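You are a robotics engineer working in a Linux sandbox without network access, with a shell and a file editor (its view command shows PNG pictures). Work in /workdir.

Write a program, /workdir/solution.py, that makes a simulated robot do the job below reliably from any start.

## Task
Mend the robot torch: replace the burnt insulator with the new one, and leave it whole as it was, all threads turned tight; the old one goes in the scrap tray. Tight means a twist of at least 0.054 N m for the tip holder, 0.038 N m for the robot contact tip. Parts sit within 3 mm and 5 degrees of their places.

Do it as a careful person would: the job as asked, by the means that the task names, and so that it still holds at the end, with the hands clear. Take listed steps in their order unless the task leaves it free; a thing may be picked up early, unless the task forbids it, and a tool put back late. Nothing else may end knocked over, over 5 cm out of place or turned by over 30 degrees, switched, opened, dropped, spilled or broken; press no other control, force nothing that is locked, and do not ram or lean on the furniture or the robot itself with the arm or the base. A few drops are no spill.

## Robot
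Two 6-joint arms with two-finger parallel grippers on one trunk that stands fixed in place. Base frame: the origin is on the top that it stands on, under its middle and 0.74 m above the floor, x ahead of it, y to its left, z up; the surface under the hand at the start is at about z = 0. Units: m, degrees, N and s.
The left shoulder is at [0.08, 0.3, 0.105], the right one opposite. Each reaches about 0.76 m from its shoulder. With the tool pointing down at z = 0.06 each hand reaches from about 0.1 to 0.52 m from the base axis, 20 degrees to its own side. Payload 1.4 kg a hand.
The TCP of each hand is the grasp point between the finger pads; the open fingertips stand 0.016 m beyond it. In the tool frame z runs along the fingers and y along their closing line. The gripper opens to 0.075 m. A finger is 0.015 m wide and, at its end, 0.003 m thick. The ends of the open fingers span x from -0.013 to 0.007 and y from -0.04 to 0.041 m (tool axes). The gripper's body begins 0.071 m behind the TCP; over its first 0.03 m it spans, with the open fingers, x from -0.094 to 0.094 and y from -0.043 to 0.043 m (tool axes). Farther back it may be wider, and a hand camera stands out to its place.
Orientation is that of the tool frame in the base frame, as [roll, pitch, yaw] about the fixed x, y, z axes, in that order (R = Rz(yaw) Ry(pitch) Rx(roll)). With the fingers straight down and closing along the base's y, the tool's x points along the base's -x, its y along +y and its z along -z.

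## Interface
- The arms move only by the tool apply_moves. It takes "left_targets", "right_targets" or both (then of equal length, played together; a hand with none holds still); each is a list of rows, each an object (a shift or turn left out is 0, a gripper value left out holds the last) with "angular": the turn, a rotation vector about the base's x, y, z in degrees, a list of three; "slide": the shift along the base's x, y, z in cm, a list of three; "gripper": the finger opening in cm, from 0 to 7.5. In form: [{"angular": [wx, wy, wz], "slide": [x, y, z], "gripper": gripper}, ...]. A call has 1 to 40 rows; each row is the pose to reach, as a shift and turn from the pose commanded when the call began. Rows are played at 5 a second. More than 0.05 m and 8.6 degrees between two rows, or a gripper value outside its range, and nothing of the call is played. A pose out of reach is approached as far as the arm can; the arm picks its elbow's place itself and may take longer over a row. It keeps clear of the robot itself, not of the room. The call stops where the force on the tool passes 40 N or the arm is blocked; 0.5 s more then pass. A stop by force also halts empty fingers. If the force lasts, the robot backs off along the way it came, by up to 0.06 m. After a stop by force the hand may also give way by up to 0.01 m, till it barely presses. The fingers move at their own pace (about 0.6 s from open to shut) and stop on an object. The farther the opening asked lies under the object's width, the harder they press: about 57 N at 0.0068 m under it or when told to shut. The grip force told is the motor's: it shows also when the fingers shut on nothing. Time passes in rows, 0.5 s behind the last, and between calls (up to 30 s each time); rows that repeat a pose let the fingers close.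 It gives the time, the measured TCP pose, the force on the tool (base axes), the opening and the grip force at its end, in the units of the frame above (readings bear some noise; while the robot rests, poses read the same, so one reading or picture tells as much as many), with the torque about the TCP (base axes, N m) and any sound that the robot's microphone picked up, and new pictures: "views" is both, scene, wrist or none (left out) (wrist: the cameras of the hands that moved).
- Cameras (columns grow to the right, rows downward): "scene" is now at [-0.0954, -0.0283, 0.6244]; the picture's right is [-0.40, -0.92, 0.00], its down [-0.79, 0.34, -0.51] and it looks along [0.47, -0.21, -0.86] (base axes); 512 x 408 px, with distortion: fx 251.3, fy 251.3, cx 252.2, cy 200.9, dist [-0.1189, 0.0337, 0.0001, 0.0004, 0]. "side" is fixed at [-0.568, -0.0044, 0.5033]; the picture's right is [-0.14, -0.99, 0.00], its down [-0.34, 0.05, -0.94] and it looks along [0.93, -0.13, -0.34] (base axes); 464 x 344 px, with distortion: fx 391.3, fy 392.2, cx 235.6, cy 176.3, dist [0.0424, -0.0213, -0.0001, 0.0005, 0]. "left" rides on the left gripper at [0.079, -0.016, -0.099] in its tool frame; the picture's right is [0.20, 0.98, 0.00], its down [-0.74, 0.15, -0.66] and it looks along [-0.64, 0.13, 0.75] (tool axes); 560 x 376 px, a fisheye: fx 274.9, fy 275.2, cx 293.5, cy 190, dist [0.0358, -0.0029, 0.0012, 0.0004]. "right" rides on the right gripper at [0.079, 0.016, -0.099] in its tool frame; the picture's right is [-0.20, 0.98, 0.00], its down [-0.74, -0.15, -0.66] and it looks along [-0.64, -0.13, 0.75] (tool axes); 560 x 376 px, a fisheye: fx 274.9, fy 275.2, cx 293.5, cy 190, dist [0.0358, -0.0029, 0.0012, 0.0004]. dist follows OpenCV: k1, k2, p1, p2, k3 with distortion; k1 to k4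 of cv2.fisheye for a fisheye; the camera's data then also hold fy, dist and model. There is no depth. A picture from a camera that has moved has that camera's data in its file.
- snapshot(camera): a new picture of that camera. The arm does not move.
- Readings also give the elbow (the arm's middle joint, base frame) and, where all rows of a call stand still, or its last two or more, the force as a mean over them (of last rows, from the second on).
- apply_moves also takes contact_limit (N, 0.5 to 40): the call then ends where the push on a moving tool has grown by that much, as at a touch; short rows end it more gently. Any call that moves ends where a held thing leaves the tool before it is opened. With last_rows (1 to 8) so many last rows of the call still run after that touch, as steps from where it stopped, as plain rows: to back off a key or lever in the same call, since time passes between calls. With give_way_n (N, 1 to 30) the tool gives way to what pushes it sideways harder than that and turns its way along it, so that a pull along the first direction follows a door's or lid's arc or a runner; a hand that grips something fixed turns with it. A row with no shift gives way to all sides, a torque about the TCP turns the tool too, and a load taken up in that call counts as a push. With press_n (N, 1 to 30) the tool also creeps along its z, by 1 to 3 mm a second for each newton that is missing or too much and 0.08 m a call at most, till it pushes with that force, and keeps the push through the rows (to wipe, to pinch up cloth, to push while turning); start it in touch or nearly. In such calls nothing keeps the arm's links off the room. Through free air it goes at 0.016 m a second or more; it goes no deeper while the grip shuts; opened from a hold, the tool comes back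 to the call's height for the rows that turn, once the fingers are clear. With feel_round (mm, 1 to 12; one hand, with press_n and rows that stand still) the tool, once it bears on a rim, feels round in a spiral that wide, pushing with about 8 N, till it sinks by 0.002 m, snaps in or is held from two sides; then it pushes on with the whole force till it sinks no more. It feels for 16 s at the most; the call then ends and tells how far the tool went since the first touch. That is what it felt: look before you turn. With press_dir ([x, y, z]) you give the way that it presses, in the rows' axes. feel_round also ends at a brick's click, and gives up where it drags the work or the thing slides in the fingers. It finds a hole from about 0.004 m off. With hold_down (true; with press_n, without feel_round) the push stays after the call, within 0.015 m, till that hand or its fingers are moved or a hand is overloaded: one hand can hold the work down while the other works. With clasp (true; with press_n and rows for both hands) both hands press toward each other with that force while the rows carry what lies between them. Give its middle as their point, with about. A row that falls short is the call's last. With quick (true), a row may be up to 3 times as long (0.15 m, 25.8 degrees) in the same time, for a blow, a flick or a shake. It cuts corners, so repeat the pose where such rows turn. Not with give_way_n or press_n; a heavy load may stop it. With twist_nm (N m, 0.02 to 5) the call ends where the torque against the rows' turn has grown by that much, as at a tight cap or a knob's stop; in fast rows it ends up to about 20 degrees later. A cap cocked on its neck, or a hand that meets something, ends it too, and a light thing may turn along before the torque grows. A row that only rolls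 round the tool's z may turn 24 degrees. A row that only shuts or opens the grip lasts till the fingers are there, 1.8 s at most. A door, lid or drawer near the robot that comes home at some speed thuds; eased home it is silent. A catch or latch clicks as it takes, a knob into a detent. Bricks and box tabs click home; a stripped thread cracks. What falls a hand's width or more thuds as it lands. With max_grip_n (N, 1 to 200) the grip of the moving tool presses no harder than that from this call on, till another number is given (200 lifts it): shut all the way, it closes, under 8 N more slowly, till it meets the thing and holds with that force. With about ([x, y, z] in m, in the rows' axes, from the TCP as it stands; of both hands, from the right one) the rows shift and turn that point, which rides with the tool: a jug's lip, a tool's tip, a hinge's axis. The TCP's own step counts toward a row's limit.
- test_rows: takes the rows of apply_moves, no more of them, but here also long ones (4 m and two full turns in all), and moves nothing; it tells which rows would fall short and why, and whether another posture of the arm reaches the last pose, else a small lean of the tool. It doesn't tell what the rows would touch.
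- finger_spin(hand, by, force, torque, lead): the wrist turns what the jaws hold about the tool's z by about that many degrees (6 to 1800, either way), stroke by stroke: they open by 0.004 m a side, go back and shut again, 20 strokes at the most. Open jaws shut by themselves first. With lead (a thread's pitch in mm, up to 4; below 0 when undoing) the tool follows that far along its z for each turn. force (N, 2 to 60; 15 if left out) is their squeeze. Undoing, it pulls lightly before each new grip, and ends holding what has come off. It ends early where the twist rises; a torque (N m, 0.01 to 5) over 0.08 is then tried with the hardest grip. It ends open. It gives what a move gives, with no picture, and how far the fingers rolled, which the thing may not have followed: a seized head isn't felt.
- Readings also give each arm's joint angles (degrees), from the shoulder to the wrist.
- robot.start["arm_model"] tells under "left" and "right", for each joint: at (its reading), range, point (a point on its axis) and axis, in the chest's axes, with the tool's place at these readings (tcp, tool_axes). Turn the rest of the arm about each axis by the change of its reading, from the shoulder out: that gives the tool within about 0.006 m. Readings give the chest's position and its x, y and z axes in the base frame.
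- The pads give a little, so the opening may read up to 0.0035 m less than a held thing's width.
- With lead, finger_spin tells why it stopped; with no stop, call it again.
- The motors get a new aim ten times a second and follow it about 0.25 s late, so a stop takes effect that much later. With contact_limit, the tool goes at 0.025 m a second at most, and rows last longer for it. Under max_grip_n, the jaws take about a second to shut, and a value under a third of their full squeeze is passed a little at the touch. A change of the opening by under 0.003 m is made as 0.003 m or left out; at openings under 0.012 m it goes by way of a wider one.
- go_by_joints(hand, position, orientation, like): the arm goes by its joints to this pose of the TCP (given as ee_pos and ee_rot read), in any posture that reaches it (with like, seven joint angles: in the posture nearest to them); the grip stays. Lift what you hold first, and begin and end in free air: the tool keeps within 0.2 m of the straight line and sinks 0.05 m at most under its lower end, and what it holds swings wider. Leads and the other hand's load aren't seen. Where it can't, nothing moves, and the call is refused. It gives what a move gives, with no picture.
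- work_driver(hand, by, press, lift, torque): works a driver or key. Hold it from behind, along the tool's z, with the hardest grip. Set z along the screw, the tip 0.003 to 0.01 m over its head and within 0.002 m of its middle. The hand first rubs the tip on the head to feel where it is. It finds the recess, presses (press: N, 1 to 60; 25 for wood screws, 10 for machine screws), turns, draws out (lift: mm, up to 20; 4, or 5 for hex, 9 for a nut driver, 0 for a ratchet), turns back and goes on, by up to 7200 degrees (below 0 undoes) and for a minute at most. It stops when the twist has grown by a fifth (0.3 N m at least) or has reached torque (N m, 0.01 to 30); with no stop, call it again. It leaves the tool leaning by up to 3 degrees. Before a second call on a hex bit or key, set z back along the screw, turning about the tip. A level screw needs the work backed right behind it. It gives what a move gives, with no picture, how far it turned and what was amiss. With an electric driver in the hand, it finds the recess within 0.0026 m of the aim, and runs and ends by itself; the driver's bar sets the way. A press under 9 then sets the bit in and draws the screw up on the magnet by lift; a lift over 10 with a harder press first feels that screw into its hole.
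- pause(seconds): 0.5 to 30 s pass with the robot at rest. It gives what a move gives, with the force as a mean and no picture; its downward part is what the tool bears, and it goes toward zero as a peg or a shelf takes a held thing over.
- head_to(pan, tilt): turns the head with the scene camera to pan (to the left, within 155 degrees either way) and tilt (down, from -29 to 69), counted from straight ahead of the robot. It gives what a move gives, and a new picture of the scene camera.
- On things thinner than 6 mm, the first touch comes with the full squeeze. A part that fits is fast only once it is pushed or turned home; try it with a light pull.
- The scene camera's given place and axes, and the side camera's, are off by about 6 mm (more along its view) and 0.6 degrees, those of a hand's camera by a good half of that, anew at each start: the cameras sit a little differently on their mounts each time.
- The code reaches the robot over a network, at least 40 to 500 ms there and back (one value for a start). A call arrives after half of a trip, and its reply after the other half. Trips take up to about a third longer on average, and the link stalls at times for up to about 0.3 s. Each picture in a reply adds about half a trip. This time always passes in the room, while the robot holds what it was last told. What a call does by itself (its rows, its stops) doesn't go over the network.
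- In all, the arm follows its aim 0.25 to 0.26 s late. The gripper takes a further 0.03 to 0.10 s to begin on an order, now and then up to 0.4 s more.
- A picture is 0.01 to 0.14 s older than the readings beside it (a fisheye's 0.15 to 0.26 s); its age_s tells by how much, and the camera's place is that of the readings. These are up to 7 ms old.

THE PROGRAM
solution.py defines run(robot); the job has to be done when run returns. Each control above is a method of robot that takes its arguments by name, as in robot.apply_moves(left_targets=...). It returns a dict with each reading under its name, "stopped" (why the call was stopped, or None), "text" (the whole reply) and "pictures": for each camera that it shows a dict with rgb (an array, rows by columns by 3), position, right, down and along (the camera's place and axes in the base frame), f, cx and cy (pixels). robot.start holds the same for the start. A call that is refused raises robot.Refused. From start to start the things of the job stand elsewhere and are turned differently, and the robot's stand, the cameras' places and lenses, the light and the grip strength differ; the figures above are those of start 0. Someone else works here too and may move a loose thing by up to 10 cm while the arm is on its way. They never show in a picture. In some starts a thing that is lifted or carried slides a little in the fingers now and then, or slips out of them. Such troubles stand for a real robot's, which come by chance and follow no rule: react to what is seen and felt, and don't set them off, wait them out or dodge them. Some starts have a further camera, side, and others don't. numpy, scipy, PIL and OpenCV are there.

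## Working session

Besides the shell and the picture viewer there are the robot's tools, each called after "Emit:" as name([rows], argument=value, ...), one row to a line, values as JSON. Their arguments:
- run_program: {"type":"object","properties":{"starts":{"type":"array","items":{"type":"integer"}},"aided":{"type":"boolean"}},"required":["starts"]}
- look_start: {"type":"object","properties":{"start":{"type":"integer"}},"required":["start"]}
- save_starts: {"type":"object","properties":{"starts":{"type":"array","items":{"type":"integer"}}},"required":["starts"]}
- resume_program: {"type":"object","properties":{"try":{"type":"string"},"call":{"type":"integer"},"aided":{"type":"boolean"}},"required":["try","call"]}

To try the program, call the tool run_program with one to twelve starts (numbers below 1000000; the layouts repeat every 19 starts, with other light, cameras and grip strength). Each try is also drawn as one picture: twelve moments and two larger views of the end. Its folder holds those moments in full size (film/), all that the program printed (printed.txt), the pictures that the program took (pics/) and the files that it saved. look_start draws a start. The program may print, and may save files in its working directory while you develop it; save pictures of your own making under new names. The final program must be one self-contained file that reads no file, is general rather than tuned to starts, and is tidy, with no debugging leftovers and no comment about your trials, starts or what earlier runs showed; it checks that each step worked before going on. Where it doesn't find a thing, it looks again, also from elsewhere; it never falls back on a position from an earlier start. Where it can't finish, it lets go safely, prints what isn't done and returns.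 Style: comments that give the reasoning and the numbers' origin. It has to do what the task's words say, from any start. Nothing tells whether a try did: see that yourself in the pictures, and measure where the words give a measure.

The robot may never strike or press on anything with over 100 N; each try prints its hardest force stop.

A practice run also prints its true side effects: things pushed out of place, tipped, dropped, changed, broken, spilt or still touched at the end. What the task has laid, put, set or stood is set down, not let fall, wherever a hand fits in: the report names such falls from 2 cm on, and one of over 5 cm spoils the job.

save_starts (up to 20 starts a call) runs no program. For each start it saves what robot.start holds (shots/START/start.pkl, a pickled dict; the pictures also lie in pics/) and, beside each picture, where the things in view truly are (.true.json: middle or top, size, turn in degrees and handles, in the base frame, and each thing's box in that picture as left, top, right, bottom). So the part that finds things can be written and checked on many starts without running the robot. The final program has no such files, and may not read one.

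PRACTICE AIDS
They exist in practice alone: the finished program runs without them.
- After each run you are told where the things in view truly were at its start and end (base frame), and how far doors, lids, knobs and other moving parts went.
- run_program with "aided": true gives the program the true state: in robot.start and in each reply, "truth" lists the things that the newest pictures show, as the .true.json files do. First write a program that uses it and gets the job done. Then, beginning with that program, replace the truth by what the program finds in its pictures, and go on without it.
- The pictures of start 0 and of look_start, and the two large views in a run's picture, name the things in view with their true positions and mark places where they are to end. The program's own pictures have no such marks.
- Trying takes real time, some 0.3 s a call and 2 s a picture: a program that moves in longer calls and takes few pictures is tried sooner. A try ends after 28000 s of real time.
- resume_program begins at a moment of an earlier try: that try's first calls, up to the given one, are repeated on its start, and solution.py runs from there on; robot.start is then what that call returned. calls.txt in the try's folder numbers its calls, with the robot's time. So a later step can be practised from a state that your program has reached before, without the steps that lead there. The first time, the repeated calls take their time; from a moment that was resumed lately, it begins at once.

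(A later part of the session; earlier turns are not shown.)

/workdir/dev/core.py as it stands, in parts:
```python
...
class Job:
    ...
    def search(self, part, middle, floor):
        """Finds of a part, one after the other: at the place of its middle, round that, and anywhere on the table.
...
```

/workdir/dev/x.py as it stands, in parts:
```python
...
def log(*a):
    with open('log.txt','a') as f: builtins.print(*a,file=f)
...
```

```bash
cd /workdir && sed -n 1,470p src/g_job.py
```

```text
# ---------------------------------------------------------------- the job

class Job:
    SPREAD = 14 * MM  # how much wider than a part the fingers open
    PITCH = 1.25 * MM  # the holder's thread, M8
    FREE = 4 * MM  # how far above its seat the holder rests when its thread is out
    NEST = 9 * MM  # the height of the holder's foot when it stands in the parked diffuser
    # Viewpoints for the calibration, round the nozzle: outward, leftward, height, yaw, lean, the lean's direction.
    # They move every joint both ways and keep the fingertips 2 cm above the nozzle.
    VIEWPOINTS = [(-0.03, 0.0, 0.19, 0, 20, 0), (-0.08, 0.06, 0.20, -35, 25, -20), (0.03, 0.09, 0.22, -70, 30, -10),
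                  (0.0, 0.04, 0.185, -75, 12, 0), (-0.12, 0.0, 0.24, 0, 25, 0), (-0.10, -0.02, 0.18, 10, 5, 0),
                  (-0.08, -0.06, 0.20, 35, 25, 25), (0.0, -0.04, 0.185, 75, 12, 0), (0.03, -0.09, 0.22, 70, 30, 10),
                  (0.0, 0.0, 0.26, 0, 35, 0), (-0.04, 0.02, 0.185, -20, 35, 15), (-0.02, -0.01, 0.185, 20, 20, -20)]

    def __init__(self, robot):
        self.robot = robot
        self.room = Room()
        self.hand = self.hold = self.torch = self.tray = None
        self.feet, self.axes = {}, {}  # of the parts that are not in the hand
        self.scenes = [View(robot.start["pictures"]["scene"])]  # the head's pictures during the survey
        self.goal = np.zeros(3), np.eye(3)  # the pose last made for
        self.failed = []  # those at which this step was blocked
        self.tries = 0  # how often it has gone astray
        self.shunned = [np.zeros(3)]  # no part is parked here: by the head's pole, or at places that proved bad
        self.nest_seen = False  # whether the parked diffuser was where it is noted, when last looked for
        self.screwed = True  # whether the holder is in its thread
        self.flats = 0.0  # a yaw at which the fingers meet flats of the holder's hexagon

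    def note(self, part, foot, axis=UP):
        """Keep where a part is. Off the torch it is one more post; on it, it makes the torch higher."""
        self.room.posts.pop(part, None)
        self.feet.pop(part, None)
        if foot is not None:
            self.feet[part], self.axes[part] = foot, axis
            if not self.on_torch(part):
                line = np.linspace(foot, foot + axis * part.height, 1 if self.stands(part) else 7)
                top = foot[2] + part.height if self.stands(part) else line[:, 2].max() + part.radius
                self.room.posts[part] = (line, part.radius, top)
        tops = [foot[2] + other.height for other, foot in self.feet.items() if self.on_torch(other)]
        self.room.posts["torch"] = (self.torch, NOZZLE.radius, max(tops + [HOLDER.mouth]))

    def on_torch(self, part):
        return self.feet[part][2] > 0.04 and beside(self.feet[part], self.torch) < 0.01

    def stands(self, part):
        return self.axes[part][2] > 0.95

    # ------------------------------------------------------------ moving about

    def outward(self, point):
        return bearing(point - self.hand.chain.foot)

    def clearance(self, p, R, opening, ignore=(), carried=None):
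        """The least gap between the room and the hand in any of these poses; the more overlap, the further below 0."""
        points = hand_points(opening)
        tips = points[:, 2] > -0.015  # these alone may come down to the table
        if carried is not None:
            points, tips = np.vstack([points, carried.points()]), np.r_[tips, [False] * len(carried.points())]
        points = np.atleast_2d(p)[:, None] + points @ np.reshape(R, (-1, 3, 3)).transpose(0, 2, 1)
        gaps = np.minimum(self.room.gaps(points, ignore), np.where(tips, 1.0, points[..., 2]))
        return gaps.min() if gaps.min() > 0 else -0.02 - 1e-3 * (gaps <= 0).sum(1).max()

    def elbow_room(self, p, R, part, ignore, enough):
        """The open hand's clearance at a part, as far as it matters. It counts less where a try has failed already."""
        room = min(self.clearance(p, R, part.across + self.SPREAD, ignore), enough)
        failures = sum(beside(p, a) < 0.015 and norm(turn_of(R @ A.T)) < 25 for a, A in self.failed)
        return room * 0.3 ** failures if room > 0 else room - 0.01 * failures

    def way_to(self, p, R, opening):
        """Joint angles up, across and down to a pose, no higher than it takes to pass everything by 18 mm."""
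        hand = self.hand
        ends = [hand.pose(), (p, R)]
        # Close to its own base the hand can't rise straight up: it slants outward as it does.
        slants = [max(0.17 - beside(a, hand.chain.foot), 0.0) * heading(self.outward(a)) for a, _ in ends]
        best_gap, best_path = 0.004, None
        for z in np.arange(max(a[2] + norm(slant) for (a, _), slant in zip(ends, slants)), 0.3, 0.015):
            tops = [at_height(a + slant, z) for (a, _), slant in zip(ends, slants)]
            first, last = [(top, hand.leant(top, A)) for top, (_, A) in zip(tops, ends)]
            rows = max(norm(last[0] - first[0]) / 0.025, norm(turn_of(last[1] @ first[1].T)) / 7.5)
            across = np.linspace(hand.joints_for(*first)[0], hand.joints_for(*last)[0], int(rows) + 2)
            path = np.vstack([hand.line(*first, 0.02)[:-1], across, hand.line(p, R, 0.015, start=last)])
            if np.isfinite(path).all():
                gap = self.clearance(*hand.pose(across), max(hand.width, opening or 0), carried=self.hold)
                if gap > best_gap + 0.5 * MM:
                    best_gap, best_path = gap, path
                if gap > 0.018:
                    break
        return best_path

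    def go(self, path, opening=None):
        """Run a free way. The soft arm can be held up without any stop by force, so its arrival is checked too."""
        hand = self.hand
        stopped = hand.follow(path, opening=opening)
        self.check_grip()
        if stopped != "out of reach" and (stopped or norm(hand.pose()[0] - hand.pose(path[-1])[0]) > 0.015):
            hand.follow(path[np.abs(path - hand.q).max(1).argmin()::-1], free=False)
            raise Blocked("the hand was held up on its way")
        return stopped

    def travel(self, p, R, opening=None):
        self.goal = p, R
        path = self.way_to(p, self.hand.leant(p, R), opening)
        if path is None:
            raise Blocked("there is no clear way for the hand")
        # The robot keeps its arm off its own body, which the plan doesn't know of.
        if self.go(path, opening) and norm(self.hand.pose()[0] - p) > 5 * MM:
            raise Blocked("the arm fell short of its pose")

    def step_back(self, rise):
        """Raise the hand."""
        p, R = self.hand.pose()
        p = p + rise * UP
        self.hand.move(p, self.hand.leant(p, R), 0.008)

    def best_yaw(self, hold, foot, rise, ignore):
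        """(merit, yaw) for taking or leaving a part at this foot and `rise` above it; the merit is mostly clearance."""
        out = self.outward(foot)
        most = 105 if beside(foot, self.hand.chain.foot) > 0.14 else 60  # nearer, the wrist would meet the arm
        yaws = out + np.arange(-most, most + 1, 15.0)
        p, R = (np.array(a) for a in zip(*[hold.pose(foot, yaw) for yaw in yaws]))
        q = self.hand.joints_for(p - 3 * MM * UP, R) + self.hand.joints_for(p + rise * UP, R)
        # A part that has to be laid down should lie across the arm's direction: there the wrist leans farthest.
        liking = -0.006 * (hold.tilt > 45) * np.abs(R @ hold.axis @ heading(out)) - 2e-5 * np.abs(yaws - out)
        options = [(self.elbow_room(p[k], R[k], hold.part, ignore, 0.02) + liking[k], yaws[k])
                   for k in np.flatnonzero(np.isfinite(q[:, 0]))]
        return max(options, default=(-np.inf, out))

    # ------------------------------------------------------------ looking

    def look(self):
        view = self.hand.look()
        if self.hold is not None:
            part = self.hold.part
            view.carried = silhouette(view, view.tool_p + view.tool_R @ (self.hold.foot - 0.01 * self.hold.axis),
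                                      view.tool_R @ self.hold.axis, part.radius + 4 * MM, part.height + 0.015)
        return view

    def look_at(self, point, distance, aside=0.0, ignore=()):
        """A picture with the fingers pointing at a point, from about `aside` degrees off the arm's own direction."""
        hand, out = self.hand, self.outward(point)
        at, axes = hand.camera()
        # The hand can't stand over a point close to its own base, but the wide lens sees that from beside.
        aim = point + max(0.18 - beside(point, hand.chain.foot), 0.0) * heading(out)
        options = itertools.product((0.0, 0.03, 0.06, 0.1), range(-90, 91, 15), (8, 20, 35, -8, -25))
        for more, yaw, lean in sorted(options, key=lambda o: o[0] / 0.03 + (abs(o[1] - aside) + abs(o[2] - 8)) / 30):
            R = tool_axes(out + yaw, lean)
            p = aim - (distance + more) * R[:, 2]
            sight_line = np.linspace(p + R @ at, point, 30)
            right, down, along = (point - sight_line[0]) @ R @ axes
            if (abs(right) < 0.8 * along and abs(down) < 0.5 * along and hand.reaches(p, R)
                    and self.clearance(p, R, hand.width, carried=self.hold) > 0.012
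                    and self.room.gaps(sight_line[sight_line[:, 2] > Room.CLAMP], ignore).min(initial=1) > 0):
                path = self.way_to(p, R, None)
                if path is not None:
                    self.go(path)
                    return self.look()
        return None

    def scene(self, pan=None):
        reply = self.robot.snapshot(camera="scene") if pan is None else self.robot.head_to(pan=float(pan), tilt=60.0)
        return View(reply["pictures"]["scene"])

    def look_around(self, place=None):
        """Pictures from higher up: of a place from three sides, or else of the table all round the arm."""
        spots = [(self.hand.chain.foot + 0.2 * heading(self.outward(self.torch) + swing), aside)
                 for swing, aside in ((0, 0), (40, 60), (-40, -60), (80, 0), (-80, 0))]
        for spot, aside in spots if place is None else [(place, 0), (place, 75), (place, -75)]:
            view = self.look_at(at_height(spot, 0.06), 0.11, aside)
            if view is not None:
                yield view
            # The hand now stands elsewhere, so the head may see what it hid.
            yield self.scene(bearing(spot))

    def survey(self):
        """Find the torch, calibrate the arm on its side of the table, and map what stands about."""
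        scenes = self.scenes
        pan = self.robot.start["head pan, tilt"][0]
        for swing in (0, 25, -25, 50, -50, None):
            found = part_blobs(scenes[-1], NOZZLE, NOZZLE.seat + NOZZLE.band.mean())
            if found:
                break
            if swing is None:
                raise Trouble("the torch was not found")
            scenes.append(self.scene(pan + swing))
        self.torch = at_height(found[0], 0.0)
        hand = self.hand = Hand(self.robot, "left" if self.torch[1] > 0 else "right")
        p, R = hand.pose()
        hand.move(at_height(p, 0.195), hand.leant(at_height(p, 0.205), R), opening=0.075)
        out, views = self.outward(self.torch), []
        for ahead, left, z, yaw, lean, toward in self.VIEWPOINTS:
            p = self.torch + ahead * heading(out) + left * heading(out + 90) + z * UP
            q = hand.joints_for(p, hand.leant(p, tool_axes(out + yaw, lean, out + toward)))[0]
            if np.isfinite(q).all():
                hand.follow(np.linspace(hand.q, q, int(np.abs(q - hand.q).max() / 7) + 2)[1:])
                views.append(hand.look())
                if abs(left) > 0.08:
                    scenes.append(self.scene())
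        points = calibrate(hand, views)

        # The arm's own frame is off by up to a centimetre and a degree or so: stand it by the nozzle's axis.
        foot = sight(views, NOZZLE, at_height(self.torch, NOZZLE.seat), 0.035)
        if foot is None:
            raise Trouble("the hand's camera did not find the nozzle")
        foot, axis, _ = refit(views, NOZZLE, foot, UP, (5, 5, 5), 2)
        R = turn(np.degrees(np.cross(axis, UP)))
        t = at_height(self.torch, NOZZLE.seat) - R @ foot
        hand.chain.shift(R, t)
        for view in views:
            hand.place(view)

        for part in (NOZZLE, DIFFUSER, HOLDER, BURNT):
            self.note(part, at_height(self.torch, part.seat))
        other = Hand(self.robot, "right" if hand.side == "left" else "left")
        # The robot itself: the head's pole on its foot, both arms' bases, and the idle hand.
        self.room.posts.update(pole=(np.zeros(3), 0.025, 0.7), socket=(np.zeros(3), 0.06, 0.03),
                               base=(hand.chain.foot, 0.055, 0.25), plate=(hand.chain.foot, 0.07, 0.01),
                               far_base=(other.chain.foot, 0.1, 0.4), idle=(other.pose()[0], 0.11, 0.4))
        self.room.add_points(points @ R.T + t)
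        self.room.add_views(scenes)
        self.room.add_views(views)

    def find_things(self):
        for view in itertools.chain(self.scenes[::-1], self.look_around(self.torch), self.look_around()):
            if self.tray is None:
                self.tray = next(iter(blobs(view, "yellow", 0.012, TRAY_AREA)), None)
            if FRESH not in self.feet:
                self.note(FRESH, next((at_height(p, 0.0) for p in part_blobs(view, FRESH, FRESH.band.mean())), None))
            if self.tray is not None and FRESH in self.feet:
                return
        raise Trouble("the tray was not found" if self.tray is None else "the new insulator was not found")

    def at_hand(self, point):
        """Whether a point of the table is within the arm's reach and not behind the robot."""
        return beside(point, self.hand.chain.foot) < 0.58 and point[0] > -0.03

    def leads(self, view, part, near):
        """Places within reach where a picture shows a part's colour, known things aside; the nearest come first."""
        taken = np.zeros_like(view.hidden)
        for other, (feet, radius, top) in self.room.posts.items():
            if other is not part:
                taken |= silhouette(view, feet * [1, 1, 0], UP, radius, top)
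        # Its colour is higher up if it stands than if it lies; the height between suits both.
        points = part_blobs(view, part, (part.band.mean() + part.across / 2) / 2)
        points = [p for p in points if self.at_hand(p) and not looked_up(view, taken, p)]
        return sorted(points, key=lambda p: beside(p, near))

    def inspect(self, part, point, floor, sides=(-30, 30)):
        """Look closely from two sides for a part whose colour may be at a point.

        Returns the share of its outline that was found, its foot, its axis and the pictures.
        """
        views, nothing = [], (0.0, point, UP, [])
        self.note(part, at_height(point, floor))
        for aside in sides:
            view = self.look_at(at_height(point, floor + part.height), 0.045, aside, (part,))
            if view is None:
                return nothing
            views.append(view)
            ground = TRAY_FLOOR * in_tray(view, at_height(point, TRAY_FLOOR))
            floor = max(floor, ground)
            foot = sight([view], part, at_height(point, floor), 0.014)
            leads = [foot + part.band.mean() * UP] if foot is not None else self.leads(view, part, point)
            if not leads:
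                return nothing
            if beside(leads[0], point) > 0.04 and len(views) == 1:
                self.note(part, at_height(leads[0], floor))
            point = leads[0]
        foot, axis, share = find_pose(views, part, point, floor)
        foot, axis = part.levelled(foot, axis)
        # The two views tell the height to 2 mm, at worst 6. Only near the torch is there a low plate to rest on.
        above = foot[2] - floor if axis[2] > 0.95 else foot[2] + axis[2] * part.waist - part.across / 2 - ground
        if above < (4 if beside(foot, self.torch) < Room.CLAMP_REACH else 8) * MM:
            ray = views[-1].p - foot - axis * part.band.mean()
            foot = foot - ray * above / ray[2]
        # The torch's pale steel tube passes for a lying diffuser with up to 0.7, so such a find counts less.
        share -= 0.15 * (part is DIFFUSER and axis[2] < 0.95)
        return share * self.at_hand(foot), foot, axis, views

    def search(self, part, middle, floor):
        """Finds of a part, one after the other: at the place of its middle, round that, and anywhere on the table.

        Each comes with the share of the outline that it takes to settle for the best so far.
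        Of a true part, 0.6 to 0.95 is found, and down to 0.45 where it glints or is partly hidden.
        """
        tried, sides = [], [(-30, 30), (-75, -15), (75, 15)]  # for the first, second and third look at one place
        # A fall, or someone's hand, takes a part no farther than 0.1 m as a rule.
        for views, reach, bar in ((self.look_around(middle), 0.16, 0.53), (self.look_around(), 1.0, 0.45)):
            leads = (p for view in views for p in self.leads(view, part, middle) if beside(p, middle) < reach)
            for point in itertools.chain([middle], leads):
                before = sum(beside(point, other) < 0.03 for other in tried)
                if before < len(sides) and len(tried) < 30:
                    tried.append(point)
                    yield self.inspect(part, point, floor, sides[before]), 0.6
            yield (0.0,), bar

    def locate(self, part):
        """Find a loose part, standing, lying or leaning. Returns close pictures of it."""
        last, best = self.feet[part], (0.0,)
        over_torch = beside(last, self.torch) < 0.03
        if over_torch and self.fell_on_torch(part):
            return []
        middle = last + self.axes[part] * part.band.mean()
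        for count, (find, bar) in enumerate(self.search(part, middle, last[2] * self.stands(part))):
            best = max(best, find, key=lambda f: f[0])
            if best[0] > bar:
                _, foot, axis, views = best
                self.note(part, foot, axis)
                self.room.add_views(views, part)
                return views
            if count == 1 and self.fell_on_torch(part):
                return []
        raise Trouble(f"the {part.name} was not found")

    def fell_on_torch(self, part):
        """Look whether a lost part has dropped onto the torch."""
        view = self.look_at(at_height(self.torch, part.seat + part.height + 0.01), 0.045, 0, ("torch",))
        z = self.height_on_torch(part, view)
        # The insulator may hang askew half way down the stub; then only its colour tells.
        askew = at_height(self.torch, part.seat + 6 * MM)
        if z is None and part is FRESH and view is not None and coloured(view, part, askew) > 0.4:
            z = askew[2]
        if z is not None:
            self.note(part, at_height(self.torch, z))
        return z is not None

    def height_on_torch(self, part, view):
        """The height of a part's foot on the torch's axis, as a picture shows it; None if it isn't there."""
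        if view is None:
            return None
        foot = best_place(view, part, at_height(self.torch, part.seat), np.arange(-3, 24, 0.5)[:, None] * MM * UP)[1]
        foot, _, share = refit([view], part, foot, UP, (0.4, 0.4, 3))
        return foot[2] if share > 0.35 else None

    def sits(self, part, rest):
        """Whether a part on the torch is down to its rest; in doubt, a second look from aside decides.

        Well seated parts read up to 3.3 mm high. A part on an edge is at least 9 mm high, but a nozzle
        short of its catch only 6, so that is judged more strictly unless the catch was heard.
        """
        limit = rest + (3.3 if part is NOZZLE and not self.hand.snapped else 5.0) * MM
        z = self.height_on_torch(part, self.look())
        if z is None or z > limit:
            top = at_height(self.torch, rest + part.height)
            z = self.height_on_torch(part, self.look_at(top, 0.035, 45, ("torch",)))
        if z is None:
            self.note(part, self.torch)
            raise Astray(f"the {part.name} is not on the torch")
        self.note(part, at_height(self.torch, z if z > limit else rest))
        return z <= limit

    # ------------------------------------------------------------ taking

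    def check_grip(self):
        told = "left the tool" in (self.hand.reply["stopped"] or "")
        if self.hold is not None and (told or self.hand.width < 0.4 * self.hold.part.across):
            part, below = self.hold.part, at_height(self.held_foot(), 0.0)
            self.hold = None
            self.note(part, below)
            raise Astray(f"the {part.name} left the fingers")

    def check_hold(self):
        """Look at the part in the fingers. If it has slid, all that was planned for it is void. Returns the picture."""
        view, before = self.look(), self.hold
        self.check_grip()
        self.hold = before.as_seen(view)
        if self.hold is not before:
            raise Astray(f"the {before.part.name} has slid in the fingers")
        return view

    def held_foot(self):
        p, R = self.hand.pose()
        return p + R @ self.hold.foot

    def delivers(self, hold, spare=0.0):
        """Whether the arm, with this hold, reaches high enough over the torch or far enough over the tray."""
        goal = at_height(self.torch, hold.part.over + 0.012)
        if hold.part is BURNT:
            goal = at_height(self.tray + 0.02 * heading(self.outward(self.tray)), 0.055)
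        return self.hand.reaches(*hold.pose(goal + spare * UP, self.outward(goal)))

    def standing_grasp(self, part, to_carry):
        """The tool's pose on an upright part: clear of its neighbours and, if it can be, fit to deliver the part."""
        foot, options = self.feet[part], []
        ignore = ("torch",) if self.on_torch(part) else (part, DIFFUSER) if part is HOLDER else (part,)
        rise = part.over + 0.008 - foot[2] if self.on_torch(part) and to_carry else 0.02
        for lean in (6, 10, 14, 18, 24, 31, 38, -5, -15, -23, -31):
            hold = Hold.planned(part, lean)
            merit, yaw = self.best_yaw(hold, foot, rise, ignore)
            # A hold that can't deliver costs a detour by a free place, which is still better than a tight squeeze.
            # Leaning back, the hand places a part less well.
            cost = 0.017 * (not self.delivers(hold, 4 * MM)) + 0.001 * (lean < 0)
            options.append((merit - 1e-4 * abs(lean) - cost * to_carry, hold.pose(foot, yaw)))
        return max(options, key=lambda option: option[0])

    def lying_grasp(self, part, foot, axis):
        """(merit, pose, foot, axis): the tool across a lying part, leant so that the wrist can then stand the part up.

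        The merit is above 0 if it can. A ring stands on either end, so foot and axis may come back reversed.
        A long part that is hemmed in can also be taken nearer its foot, and laid down elsewhere.
        """
        ends = [(foot, axis)] + [(foot + axis * part.height, -axis)] * int(part.height < 2 * part.radius)
        options = [(-np.inf, None, foot, axis)]
        for pinch, about, lean in itertools.product(part.lying_pinches, (0, 180), range(-35, 36, 5)):
            R = tool_axes(bearing(axis) + about, lean)
            # The fingertips reach past the axis, but stay 1 mm above the ground.
            past = min(4 * MM, part.across / 2 - MM - Hold.CORNER * abs(np.sin(np.radians(lean))))
            p = foot + axis * pinch - past * UP - R @ Hold.PINCH
            if self.hand.reaches(np.array([p, p + 0.025 * UP]), R):
                room = self.elbow_room(p, R, part, (part,), 0.009)
                for end, along in ends:
                    hold = Hold(part, R.T @ (end - p), R.T @ along)
                    # Holds that lean back can be set down at fewer places; those that lean far back, hardly anywhere.
                    cost = 0.0065 if hold.tilt > 45 or hold.lean < -40 else 5e-5 * hold.tilt + 0.001 * (hold.lean < 0)
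                    options.append((room - 0.003 - cost - 1e-5 * abs(hold.lean), (p, R), end, along))
        return max(options, key=lambda option: option[0])

    def reach_for(self, part, views=(), to_carry=True):
        """Bring the open fingers round a part. A last picture from just above it, with `views`, sets the aim."""
        hand = self.hand
        if self.stands(part):
            merit, pose = self.standing_grasp(part, to_carry)
        else:
            merit, pose, *lie = self.lying_grasp(part, self.feet[part], self.axes[part])
            self.note(part, *lie)
        if merit == -np.inf:
            raise Trouble(f"the {part.name} is out of the arm's reach")
        (p, R), foot, axis = pose, self.feet[part], self.axes[part]
        opening = part.across + self.SPREAD
        room, without_nozzle = (self.clearance(p, R, opening, ignore) for ignore in ((part,), (part, NOZZLE)))
        if room < min(without_nozzle, 0):
            self.move_nozzle()
            raise Astray(f"the nozzle stood too close to the {part.name}")
        self.travel(p + 0.015 * UP, R, opening)
        if views:
            view = self.look()
            if self.stands(part):
                sightings = [(v, sight([v], part, foot, 4 * MM)) for v in (*views, view)]
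                there = sightings[-1][1] is not None
                new = intersect([s for s in sightings if s[1] is not None], foot[2]) if there else foot, UP
            else:
                guess = best_place(view, part, foot, square_of_shifts(4 * MM, 0.7 * MM), axis)[1]
                *new, share = refit([view], part, guess, axis, (2, 2, 0.6), 2)
                new, there = part.levelled(*new), share > 0.35
            if not there:
                raise Astray(f"the {part.name} has been moved")
            self.note(part, *new)
            p = p + new[0] - foot + (new[1] - axis) * ((p + R @ Hold.PINCH - foot) @ axis)
        if hand.move(p, R, 0.005, contact_limit=10) and hand.pose()[0][2] > p[2] + 3 * MM:
            self.step_back(0.015)
            raise Blocked(f"the fingers met something on their way to the {part.name}")
        hand.settle(p, R, Hold.PINCH, 0.7 * MM)

    def close_on(self, part):
        """Shut the fingers on a part, and work out its place in them from where the arm has come to rest."""
        hand = self.hand
        hand.grip(0.0, part.squeeze)
        widest = HEXAGON if part is HOLDER and not self.stands(part) else part.across
        if not part.across - 3.5 * MM < hand.width < widest + 2 * MM:
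            bare_neck = part is DIFFUSER and self.on_torch(part) and abs(hand.width - HOLDER.across) < 2 * MM
            hand.grip(max(hand.width, part.across) + self.SPREAD)
            if bare_neck:
                # The diffuser has come away inside the nozzle after all, so look for it under that.
                self.note(DIFFUSER, self.feet[NOZZLE])
                self.move_nozzle()
            raise Blocked(f"the fingers did not close on the {part.name}")
        p, R = hand.pose()
        # The fingers centre the part between them.
        foot, axis = R.T @ (self.feet[part] - p) * [1, 0, 1], unit(R.T @ self.axes[part] * [1, 0, 1])
```

```bash
cd /workdir && sed -n 471,905p src/g_job.py
```

```text
        self.hold = Hold(part, foot, axis, self.stands(part))
        self.note(part, None)

    def bring(self, foot, yaw, step=0.004, **options):
        """Move the held part's foot to a point. Returns how far above it the foot has stayed."""
        R = self.hand.leant(*self.hold.pose(foot, yaw))
        self.hand.move(foot - R @ self.hold.foot, R, step, **options)
        self.check_grip()
        return self.held_foot()[2] - foot[2]

    def take(self, part, views):
        """Grip a part and lift it clear of what it rests on."""
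        if part is HOLDER and self.screwed:
            self.unscrew()
        self.reach_for(part, views)
        foot, on_torch, yaw = self.feet[part], self.on_torch(part), self.hand.yaw()
        self.close_on(part)
        if on_torch:
            # The arm is about 1 N/mm stiff. The nozzle's catch lets go at 17 N; all else is loose, or held by 2 N.
            pull = 0.035 if part is NOZZLE else 0.01
            if self.bring(foot + pull * UP, yaw, free=False) < -0.6 * pull:
                self.bring(foot, yaw, free=False)
                self.let_go(foot)
                self.screwed |= part is HOLDER
                raise Astray(f"the {part.name} did not come off")
            self.bring(at_height(foot, max(part.over + 0.007, foot[2] + pull)), yaw, 0.007, free=False)
            if part is NOZZLE:
                self.leave_diffuser(yaw)
        else:
            self.step_back(0.022)
        self.check_hold()

    def leave_diffuser(self, yaw):
        """The diffuser can wedge in the nozzle and come away with it. Lowering the nozzle again puts it back."""
        for _ in range(4):
            # In its place it shows over 0.75 of its colour; the bare neck shows under 0.1.
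            if coloured(self.look(), DIFFUSER, at_height(self.torch, DIFFUSER.seat)) > 0.3:
                return
            self.check_hold()
            axis = self.feed(self.torch, DIFFUSER.seat, yaw)
            self.bring(at_height(axis, NOZZLE.seat + 6 * MM), yaw, free=False, contact_limit=12)
            self.bring(at_height(axis, NOZZLE.over + 0.007), yaw, free=False)

    # ------------------------------------------------------------ leaving

    def let_go(self, foot):
        hold, self.hold = self.hold, None
        self.hand.grip(hold.part.across + self.SPREAD)
        self.note(hold.part, foot, UP if hold.tilt < 45 else self.hand.pose()[1] @ hold.axis)

    def stand_down(self, spot, yaw):
        """Lower the held part till it bears on something (the arm stays behind its aim), and let go of it."""
        rest = spot + self.hold.lift
        self.bring(rest + 5 * MM * UP, yaw, 0.005)
        self.check_hold()
        for depth in np.arange(2, 21, 3) * MM:
            if self.bring(rest - depth * UP, yaw, 0.002, free=False) > 1.5 * MM:
                break
        self.let_go(at_height(self.held_foot(), spot[2] if self.hold.tilt < 45 else rest[2]))

    def free_spot(self):
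        """A bare place and a yaw to stand the held part, near the torch but out of the way of all later moves."""
        hold, base = self.hold, self.hand.chain.foot
        grid = np.array([base + r * heading(self.outward(self.torch) + a)
                         for r in np.arange(0.17, 0.4, 0.012) for a in np.arange(-75, 76, 3)])
        grid = grid[beside(grid, self.shunned) > 0.05]
        others = [self.tray, self.torch, *self.shunned, *self.feet.values()]
        # The hand reaches 0.11 m out from what it holds; 5 cm of bare table is room for the fingers.
        bare = self.room.gaps(grid)
        merit = np.minimum(beside(grid, others), 0.135) + 2 * np.minimum(bare, 0.05) - 0.1 * beside(grid, self.torch)
        if not hold.sound:
            # A doubtful hold is not carried far. The part may topple, and close to its base the arm has few poses.
            merit -= 0.5 * beside(grid, self.held_foot()) + np.maximum(0.22 - beside(grid, base), 0.0)
        tried, best = [np.zeros(3)], (0.002, None)
        for k in np.argsort(-merit):
            if bare[k] > 0.03 and beside(grid[k], tried) > 0.02:
                tried.append(grid[k])
                room, yaw = self.best_yaw(hold, grid[k] + hold.lift, 0.04, ())
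                if hold.part is DIFFUSER:
                    # The holder is to be stood in it; if possible, also one that had to be picked up from the table.
                    plain, leant = (self.best_yaw(holding, grid[k] + self.NEST * UP, 0.035, ())[0]
                                    for holding in (Hold.planned(HOLDER, 6), Hold.planned(HOLDER, 58, 48 * MM)))
                    room = min(room, plain, max(leant + 0.003, 0.006))
                if hold.tilt > 45 and room > best[0]:
                    lie = hold.part.lying(grid[k], hold.pose(grid[k], yaw)[1] @ hold.axis)
                    if self.lying_grasp(hold.part, *lie)[0] < 0.5 * MM:
                        room = min(room, 0.0021)
                best = max(best, (room, (grid[k], yaw)), key=lambda option: option[0])
                if room > 0.008:
                    break
        if best[1] is None:
            raise Trouble(f"there is no free place for the {hold.part.name}")
        return best[1]

    def park(self):
        """Stand the held part on the table."""
        part = self.hold.part
        spot, yaw = self.free_spot()
        self.travel(*self.hold.pose(spot + self.hold.lift + 0.035 * UP, yaw))
        self.room.add_views([self.check_hold()])
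        if self.room.gaps(spot[None])[0] < 0.022:
            raise Astray(f"the place for the {part.name} is taken")
        if self.hold.tilt > 45:
            self.shunned.append(spot)  # should it have to be laid down again, this place was no good
        self.stand_down(spot, yaw)
        self.check_standing(part, 0.0)

    def check_standing(self, part, z):
        self.step_back(0.025)
        foot = sight([self.look()], part, at_height(self.feet[part], z), 8 * MM)
        if foot is None:
            raise Astray(f"the {part.name} is not standing")
        self.note(part, at_height(foot, z))

    def feed(self, axis, mouth, yaw, stride=0.65 * MM):
        """Feed the held part over or into an edge at height `mouth`. Returns where the axis has proved to be.

        Where it lands on the edge, it is lifted and tried again, at places that spiral out like a
        sunflower's seeds, `stride` apart. The soft arm errs most along its own direction, and mostly
        outward: by 0.4 mm as it presses, and by 1.6 mm when the hand leans back.
        """
        first = axis - (0.4 if self.hold.lean > 0 else 1.6) * MM * heading(yaw)
        for attempt in range(18):
            seed = stride * np.sqrt(attempt) * heading(42.5 + 137.5 * attempt)
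            spot = first + turn(UP * yaw) @ (seed * [1.25, 0.8, 0])
            above = at_height(spot, mouth + 3 * MM)
            self.bring(above, yaw, 0.005, free=not attempt)
            if attempt % 3 == 1:
                self.check_hold()
            self.hand.settle(*self.hold.pose(above, yaw), self.hold.foot)
            if self.bring(at_height(spot, mouth - 5.5 * MM), yaw, 0.0015, free=False) < 3 * MM:
                return (axis + self.held_foot()) / 2
        self.hold.sound = False
        raise Blocked(f"the {self.hold.part.name} did not go in")

    def insert(self, axis, mouth, rest, yaw, stride=0.65 * MM):
        """Feed the held part in, press it down to `rest` with a few newtons, and let go."""
        axis = self.feed(axis, mouth, yaw, stride)
        for press in (2.5 * MM, 6 * MM):
            if self.bring(at_height(axis, rest - press), yaw, free=False) < press + 0.7 * MM:
                break
        self.ease_off(yaw)

    def ease_off(self, yaw):
        """Take the push off the held part, so that the arm doesn't spring when the fingers open, and let go."""
        foot = self.held_foot()
        self.bring(foot - 1.5 * MM * UP, yaw, 0.01, free=False)
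        self.let_go(foot)

    def find_nest(self):
        """Look where the diffuser stands. With a holder taken from the table, the camera hardly sees it."""
        last = self.feet[DIFFUSER]
        share, foot, axis, _ = self.inspect(DIFFUSER, last + DIFFUSER.band.mean() * UP, 0.0)
        self.nest_seen = share > 0.55
        self.note(DIFFUSER, *((foot, axis) if self.nest_seen else (last,)))

    def nest(self):
        """Stand the held holder in the parked diffuser, whose bore takes its thread with 2 mm to spare.

        It can just stand by itself too, which will do where the diffuser is not at hand.
        """
        foot, blind = self.feet[DIFFUSER], abs(self.hold.lean) > 40
        room, yaw = self.best_yaw(self.hold, foot + self.NEST * UP, 0.035, (DIFFUSER,))
        ready = self.stands(DIFFUSER) and (self.nest_seen or not blind)
        if room < 0 or self.hold.tilt > 45 or not ready or sum(beside(p, foot) < 0.025 for p, _ in self.failed) > 2:
            return self.park()
        self.travel(*self.hold.pose(foot + (DIFFUSER.height + 0.02) * UP, yaw))
        view = self.check_hold()
        foot = foot if blind else sight([view], DIFFUSER, foot, 8 * MM)
        if foot is None:
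            self.room.add_views([view])
            return self.park()
        self.note(DIFFUSER, foot)
        # A doubtful hold may be wrong by 5 mm at the foot.
        self.insert(foot, foot[2] + DIFFUSER.height, foot[2] + self.NEST, yaw, (0.65 if self.hold.sound else 1.6) * MM)
        self.check_standing(HOLDER, foot[2] + self.NEST)

    def put_aside(self):
        return self.nest() if self.hold.part is HOLDER else self.park()

    def put_on(self):
        """Put the held part on the torch; the holder comes to rest on its thread."""
        part = self.hold.part
        rest = part.seat + (self.FREE if part is HOLDER else 0.0)
        yaw = self.best_yaw(self.hold, at_height(self.torch, rest), part.over + 0.008 - rest, ("torch",))[1]
        self.travel(*self.hold.pose(at_height(self.torch, part.over + 0.009), yaw))
        self.check_hold()
        if part.over > part.mouth:
            above = at_height(self.torch, part.over + 0.004)
            self.bring(above, yaw)
            self.hand.settle(*self.hold.pose(above, yaw), self.hold.foot, 1.2 * MM)
        self.hand.snapped = False
        self.insert(self.torch, part.mouth, rest, yaw)
        self.note(part, at_height(self.torch, max(self.feet[part][2], rest)))
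        for _ in range(3 if part is NOZZLE else 1):
            if part is NOZZLE:
                self.push_nozzle()
            self.step_back(0.02)
            if self.sits(part, rest):
                return
        raise Astray(f"the {part.name} is not down on its seat")

    def push_nozzle(self):
        """Grip the nozzle anew, with the fingers upright so that it doesn't jam, and push it through its catch."""
        self.reach_for(NOZZLE, to_carry=False)
        yaw = self.hand.yaw()
        self.close_on(NOZZLE)
        # It snaps in when the aim lies 17 to 24 mm below it, at about 15 N.
        for press in np.array([10, 17, 24, 30]) * MM:
            high = self.bring(at_height(self.torch, NOZZLE.seat - press), yaw, free=False) - press
            if high < 0.7 * MM and press > 0.02:
                break
        self.ease_off(yaw)
        self.note(NOZZLE, at_height(self.torch, NOZZLE.seat))

    def find_tray(self):
        """The middle of the tray's floor, from a close picture."""
        views = itertools.chain(self.look_around(self.tray), self.look_around())
        places = itertools.chain([self.tray], (p for view in views for p in blobs(view, "yellow", 0.012, TRAY_AREA)))
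        for place in itertools.islice(places, 8):
            for _ in range(3):
                view = self.look_at(at_height(place, 0.01), 0.12)
                if view is None:
                    break
                yellow = looked_up(view, colours(view)["yellow"], self.room.cells + 0.012 * UP).astype(np.uint8)
                depth = distance_transform_edt(cv2.morphologyEx(yellow, cv2.MORPH_CLOSE, np.ones((5, 5)))) * Room.CELL
                if depth.max() < 0.015:
                    break
                middle = self.room.cells[depth > 0.8 * depth.max()].mean(0)
                shift, place = beside(middle, place), middle
                if depth.max() > 0.032 and shift < 0.04:
                    self.room.add_views([view])
                    return at_height(place, TRAY_FLOOR)
        raise Trouble("the tray was not found")

    def scrap(self):
        """Set the burnt insulator down in the middle of the tray."""
        self.tray = self.find_tray()
        # In the tray's middle the fingers clear its walls whichever way they stand, so the room above them decides.
        merit, yaw = self.best_yaw(self.hold, self.tray + 0.03 * UP, 0.017, ())
        if merit == -np.inf:
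            raise Astray("the tray is out of reach with this hold")
        self.travel(*self.hold.pose(self.tray + 0.045 * UP, yaw))
        if not in_tray(self.check_hold(), self.tray):
            raise Astray("the tray has been moved")
        self.stand_down(self.tray, yaw)
        self.check_standing(BURNT, TRAY_FLOOR)

    # ------------------------------------------------------------ the threads

    def arc(self, hold, z0, z1, yaw0, yaw1):
        """Joint angles that turn the hand about the torch's axis, with the held foot going from z0 to z1."""
        f = np.linspace(0, 1, int(abs(yaw1 - yaw0) / 7.5) + 2)[1:]
        poses = [hold.pose(at_height(self.torch, z0 + k * (z1 - z0)), yaw0 + k * (yaw1 - yaw0)) for k in f]
        path = self.hand.joints_for(*(np.array(a) for a in zip(*poses)), margin=0.0)
        if not np.isfinite(path).all():
            raise Trouble("the wrist cannot turn that far")
        return path

    def present_yaw(self):
        out = self.outward(self.torch)
        return out + wrap(self.hand.yaw() - out)

    def straddle(self, hold, z, yaw):
        """Bring the open fingers down round the holder on the torch."""
        p, R = hold.pose(at_height(self.torch, z), yaw)
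        self.travel(p + 0.015 * UP, R, opening=HEXAGON + self.SPREAD)
        self.hand.move(p, R, 0.005, contact_limit=10)

    def regrip(self, hold, z, yaw, squeeze):
        """Open just clear of the hexagon's corners, turn to a yaw, and shut again."""
        if self.hand.width < HEXAGON + 6 * MM:
            self.hand.grip(HEXAGON + 10 * MM)
        self.hand.follow(self.arc(hold, z, z, self.present_yaw(), yaw))
        self.hand.grip(0.0, squeeze)
        if not 0.01 < self.hand.width < 0.021:
            raise Trouble("the fingers did not close on the tip holder")

    def stroke_ends(self):
        """Two yaws on the flats, half a turn apart, about the arm's own direction."""
        low = self.outward(self.torch) - 120
        low += (self.flats - low) % 60
        return low, low + 180

    def unscrew(self):
        """Turn the holder out of its thread, tip and all: three turns, and half a one to spare."""
        hand, z, out = self.hand, self.feet[HOLDER][2], self.outward(self.torch)
        self.straddle(ON_HEXAGON, z, out + 20)
        # The fingers shut 2 mm further on the flats than on the corners; three light grips tell where the flats are.
        wave = 0.0
        for yaw in out + np.array([20, 0, -20]):
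            self.regrip(ON_HEXAGON, z, yaw, 8)
            wave -= hand.width * np.exp(6j * np.radians(yaw))
        self.flats = np.degrees(np.angle(wave)) / 6
        low, high = self.stroke_ends()
        for _ in range(7):
            self.regrip(ON_HEXAGON, z, low, 25)
            z0, z = z, min(z + self.PITCH / 2, HOLDER.seat + self.FREE)
            hand.follow(self.arc(ON_HEXAGON, z0, z, low, high), free=False)
        hand.grip(HEXAGON + self.SPREAD)
        self.screwed = False
        self.note(HOLDER, at_height(self.torch, z))

    def twist(self, hold, z, lag, most):
        """Turn clockwise in small steps till the wrist stays `lag` degrees behind its aim. Returns whether it did.

        The wrist's angle is a far finer gauge than its torque reading: 0.14 N m a degree beyond 0.45 of friction.
        """
        hand, start = self.hand, self.present_yaw()
        for yaw in np.arange(start - 3, start - most, -3):
            q = self.arc(hold, z, z, yaw, yaw)[-1]
            hand.send([q + hand.sag + np.sign(q - hand.q) * Hand.FRICTION * [1, 1, 1, 1, 1, 0]] * 2)
            if abs(hand.aim[5] - hand.sag[5] - hand.q[5]) > lag:
                hand.follow([hand.q], free=False)
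                return True
        return False

    def screw_in(self):
        """Put the held holder in and turn it home."""
        hand, z, turned, tight = self.hand, HOLDER.seat + self.FREE, 0.0, False
        self.put_on()
        self.screwed = True
        self.straddle(ON_HEXAGON, z, self.stroke_ends()[1])
        for _ in range(16):
            low, high = self.stroke_ends()
            self.regrip(ON_HEXAGON, z, high, 25)
            # The loose holder turns its flats to the fingers (they read 15.7 mm), unless these meet its corners (17.8).
            if hand.width > HEXAGON:
                self.flats += 20
                continue
            z0, z = z, max(z - self.PITCH / 2, HOLDER.seat)
            press = 2.5 * MM if turned < 300 else 0.0  # a light push makes the thread catch
            snug = hand.follow(self.arc(ON_HEXAGON, z0 - press, z - press, high, low), free=False, twist_nm=0.05)
            self.flats = self.present_yaw()
            turned += high - self.flats
            if snug:
                # The last stretch takes 0.1 N m and ends at a hard stop. A lag of 2.3 degrees is 0.26 N m:
                # safely past that stretch, and well over the 0.054 N m asked for.
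                self.regrip(ON_HEXAGON, z, self.stroke_ends()[1], 40)
                tight = self.twist(ON_HEXAGON, z, 2.3, 60)
                self.flats = self.present_yaw()
                if tight:
                    break
        hand.grip(HEXAGON + self.SPREAD)
        self.step_back(0.033)
        if not (self.sits(HOLDER, HOLDER.seat) and tight and turned > 700):
            raise Astray("the tip holder did not come tight on its seat")

    def tighten_tip(self):
        """The tip was never undone; a twist of about 0.09 N m makes sure of the 0.038 N m asked for."""
        yaw = self.outward(self.torch) + 40
        self.straddle(ON_TIP, HOLDER.seat, yaw)
        for _ in range(8):
            self.regrip(ON_TIP, HOLDER.seat, yaw, 40)
            tight = self.twist(ON_TIP, HOLDER.seat, 1.1, 80)
            self.hand.grip(HEXAGON + self.SPREAD)
            if tight:
                return
        raise Trouble("the contact tip did not come tight")

    # ------------------------------------------------------------ the whole

    def persist(self, action, *arguments):
        """Carry out an action. Whatever goes astray, it is begun anew from how things then stand."""
        self.failed = []
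        for self.tries in range(20):
            try:
                return action(*arguments)
            except Astray as trouble:
                print(f"Trying again: {trouble}.")
                if isinstance(trouble, Blocked):
                    self.failed.append(self.goal)
        raise Trouble("the step kept going astray")

    def shift(self, part, leave):
        """Take a part, unless it is in the hand already, and leave it somewhere."""
        if self.hold is None:
            views = [] if self.on_torch(part) else self.locate(part)
            # One that has fallen into the tray is set down properly, unless the fingers can't get at it there.
            if part is BURNT and self.tries > 3 and views and in_tray(views[-1], self.feet[part]):
                return
            if part is HOLDER and not self.stands(part):
                self.find_nest()
            self.take(part, views)
        if leave != self.put_aside and not (self.delivers(self.hold) and (self.hold.sound or part is BURNT)):
            self.put_aside()
            raise Astray(f"the {part.name} needs a better hold")
        leave()

    def move_nozzle(self):
        """Park the nozzle at another place."""
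        self.shunned.append(self.feet[NOZZLE])
        self.persist(self.shift, NOZZLE, self.put_aside)

    def steps(self):
        """The job's steps: what each does, its action and that action's arguments."""
        return [("find the torch", self.survey),
                ("find the new insulator and the tray", self.find_things),
                ("take off the nozzle", self.shift, NOZZLE, self.put_aside),
                ("take off the diffuser", self.shift, DIFFUSER, self.put_aside),
                ("unscrew the tip holder", self.shift, HOLDER, self.put_aside),
                ("put the burnt insulator in the tray", self.shift, BURNT, self.scrap),
                ("fit the new insulator", self.shift, FRESH, self.put_on),
                ("screw in the tip holder", self.shift, HOLDER, self.screw_in),
                ("tighten the contact tip", self.tighten_tip),
                ("fit the diffuser", self.shift, DIFFUSER, self.put_on),
                ("push on the nozzle", self.shift, NOZZLE, self.put_on)]

    def withdraw(self):
        """Set down what the hand holds, and raise it clear."""
        for _ in range(3):
            if self.hold is not None:
                try:
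                    self.put_aside()
                except Trouble as trouble:
                    print(f"While letting go: {trouble}.")
        if self.hand is not None and self.hold is None:
            self.hand.grip(min(self.hand.width + self.SPREAD, 0.075))
            self.step_back(max(0.19 - self.hand.pose()[0][2], 0.0))


def run(robot):
    job = Job(robot)
    steps = job.steps()
    try:
        while steps:
            job.persist(*steps[0][1:])
            steps.pop(0)
        print("The torch is mended.")
    except Exception as trouble:  # whatever it is, the hand must still let go safely
        print(f"Stopped: {trouble}. Not done: {'; '.join(step[0] for step in steps)}.")
    try:
        job.withdraw()
    except Exception as trouble:
        print(f"The hand could not be cleared: {trouble}.")
```

```bash
cd /workdir && python3 - <<'E'
import glob,re,collections
d=collections.defaultdict(list)
for f in sorted(glob.glob('runs/0[2-3]*/log.txt')):
    run=int(f[5:8])
    if run<26: continue
    for l in open(f):
        m=re.search(r'seat ([a-z ]+) dz=([-0-9.]+) share ([0-9.]+)',l)
        if m: d[m[1]].append((float(m[3]),float(m[2]),f[5:-8]))
for k,v in d.items():
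    v.sort()
    print(k,len(v),' '.join('%.2f'%a[0] for a in v if a[0]<0.62))
    print('   mid:',[a for a in v if 0.08<a[0]<0.46][:14])
E
grep -n "def refit" -A45 src/d_shape.py
```

```text
new insulator 85 0.00 0.00 0.20 0.34 0.51 0.52 0.55 0.57 0.58 0.60 0.60
   mid: [(0.2, 3.2, '029_start2'), (0.34, 3.5, '033_start2')]
tip holder 160 0.00 0.00 0.00 0.56
   mid: []
diffuser 86 0.00 0.00 0.00 0.00 0.00 0.42 0.42 0.42 0.42 0.44 0.44 0.45 0.45 0.45 0.45 0.46 0.46 0.46 0.48 0.48 0.48 0.49 0.49 0.49 0.49 0.49 0.49 0.49 0.49 0.49 0.51 0.51 0.51 0.51 0.51 0.51 0.51 0.51 0.52 0.52 0.52 0.52 0.52 0.52 0.52 0.52 0.52 0.52 0.52 0.52 0.54 0.54 0.54 0.54 0.54 0.54 0.55 0.55 0.55 0.55 0.55 0.55 0.56 0.56 0.56 0.56 0.56 0.56 0.56 0.56 0.56 0.58 0.58 0.58 0.58 0.58 0.58 0.58 0.58 0.59 0.59 0.61 0.61
   mid: [(0.42, 0.1, '028_start21120'), (0.42, 0.3, '036_start8'), (0.42, 0.9, '039_start85008'), (0.42, 3.1, '029_start16'), (0.44, -0.2, '028_start19708'), (0.44, 1.7, '026_start5'), (0.45, -0.7, '027_start8'), (0.45, -0.3, '035_start35884'), (0.45, 0.3, '028_start23921'), (0.45, 1.0, '035_start38806')]
nozzle 78 0.00 0.08
   mid: []
burnt insulator 3 0.00 0.00
   mid: []
```

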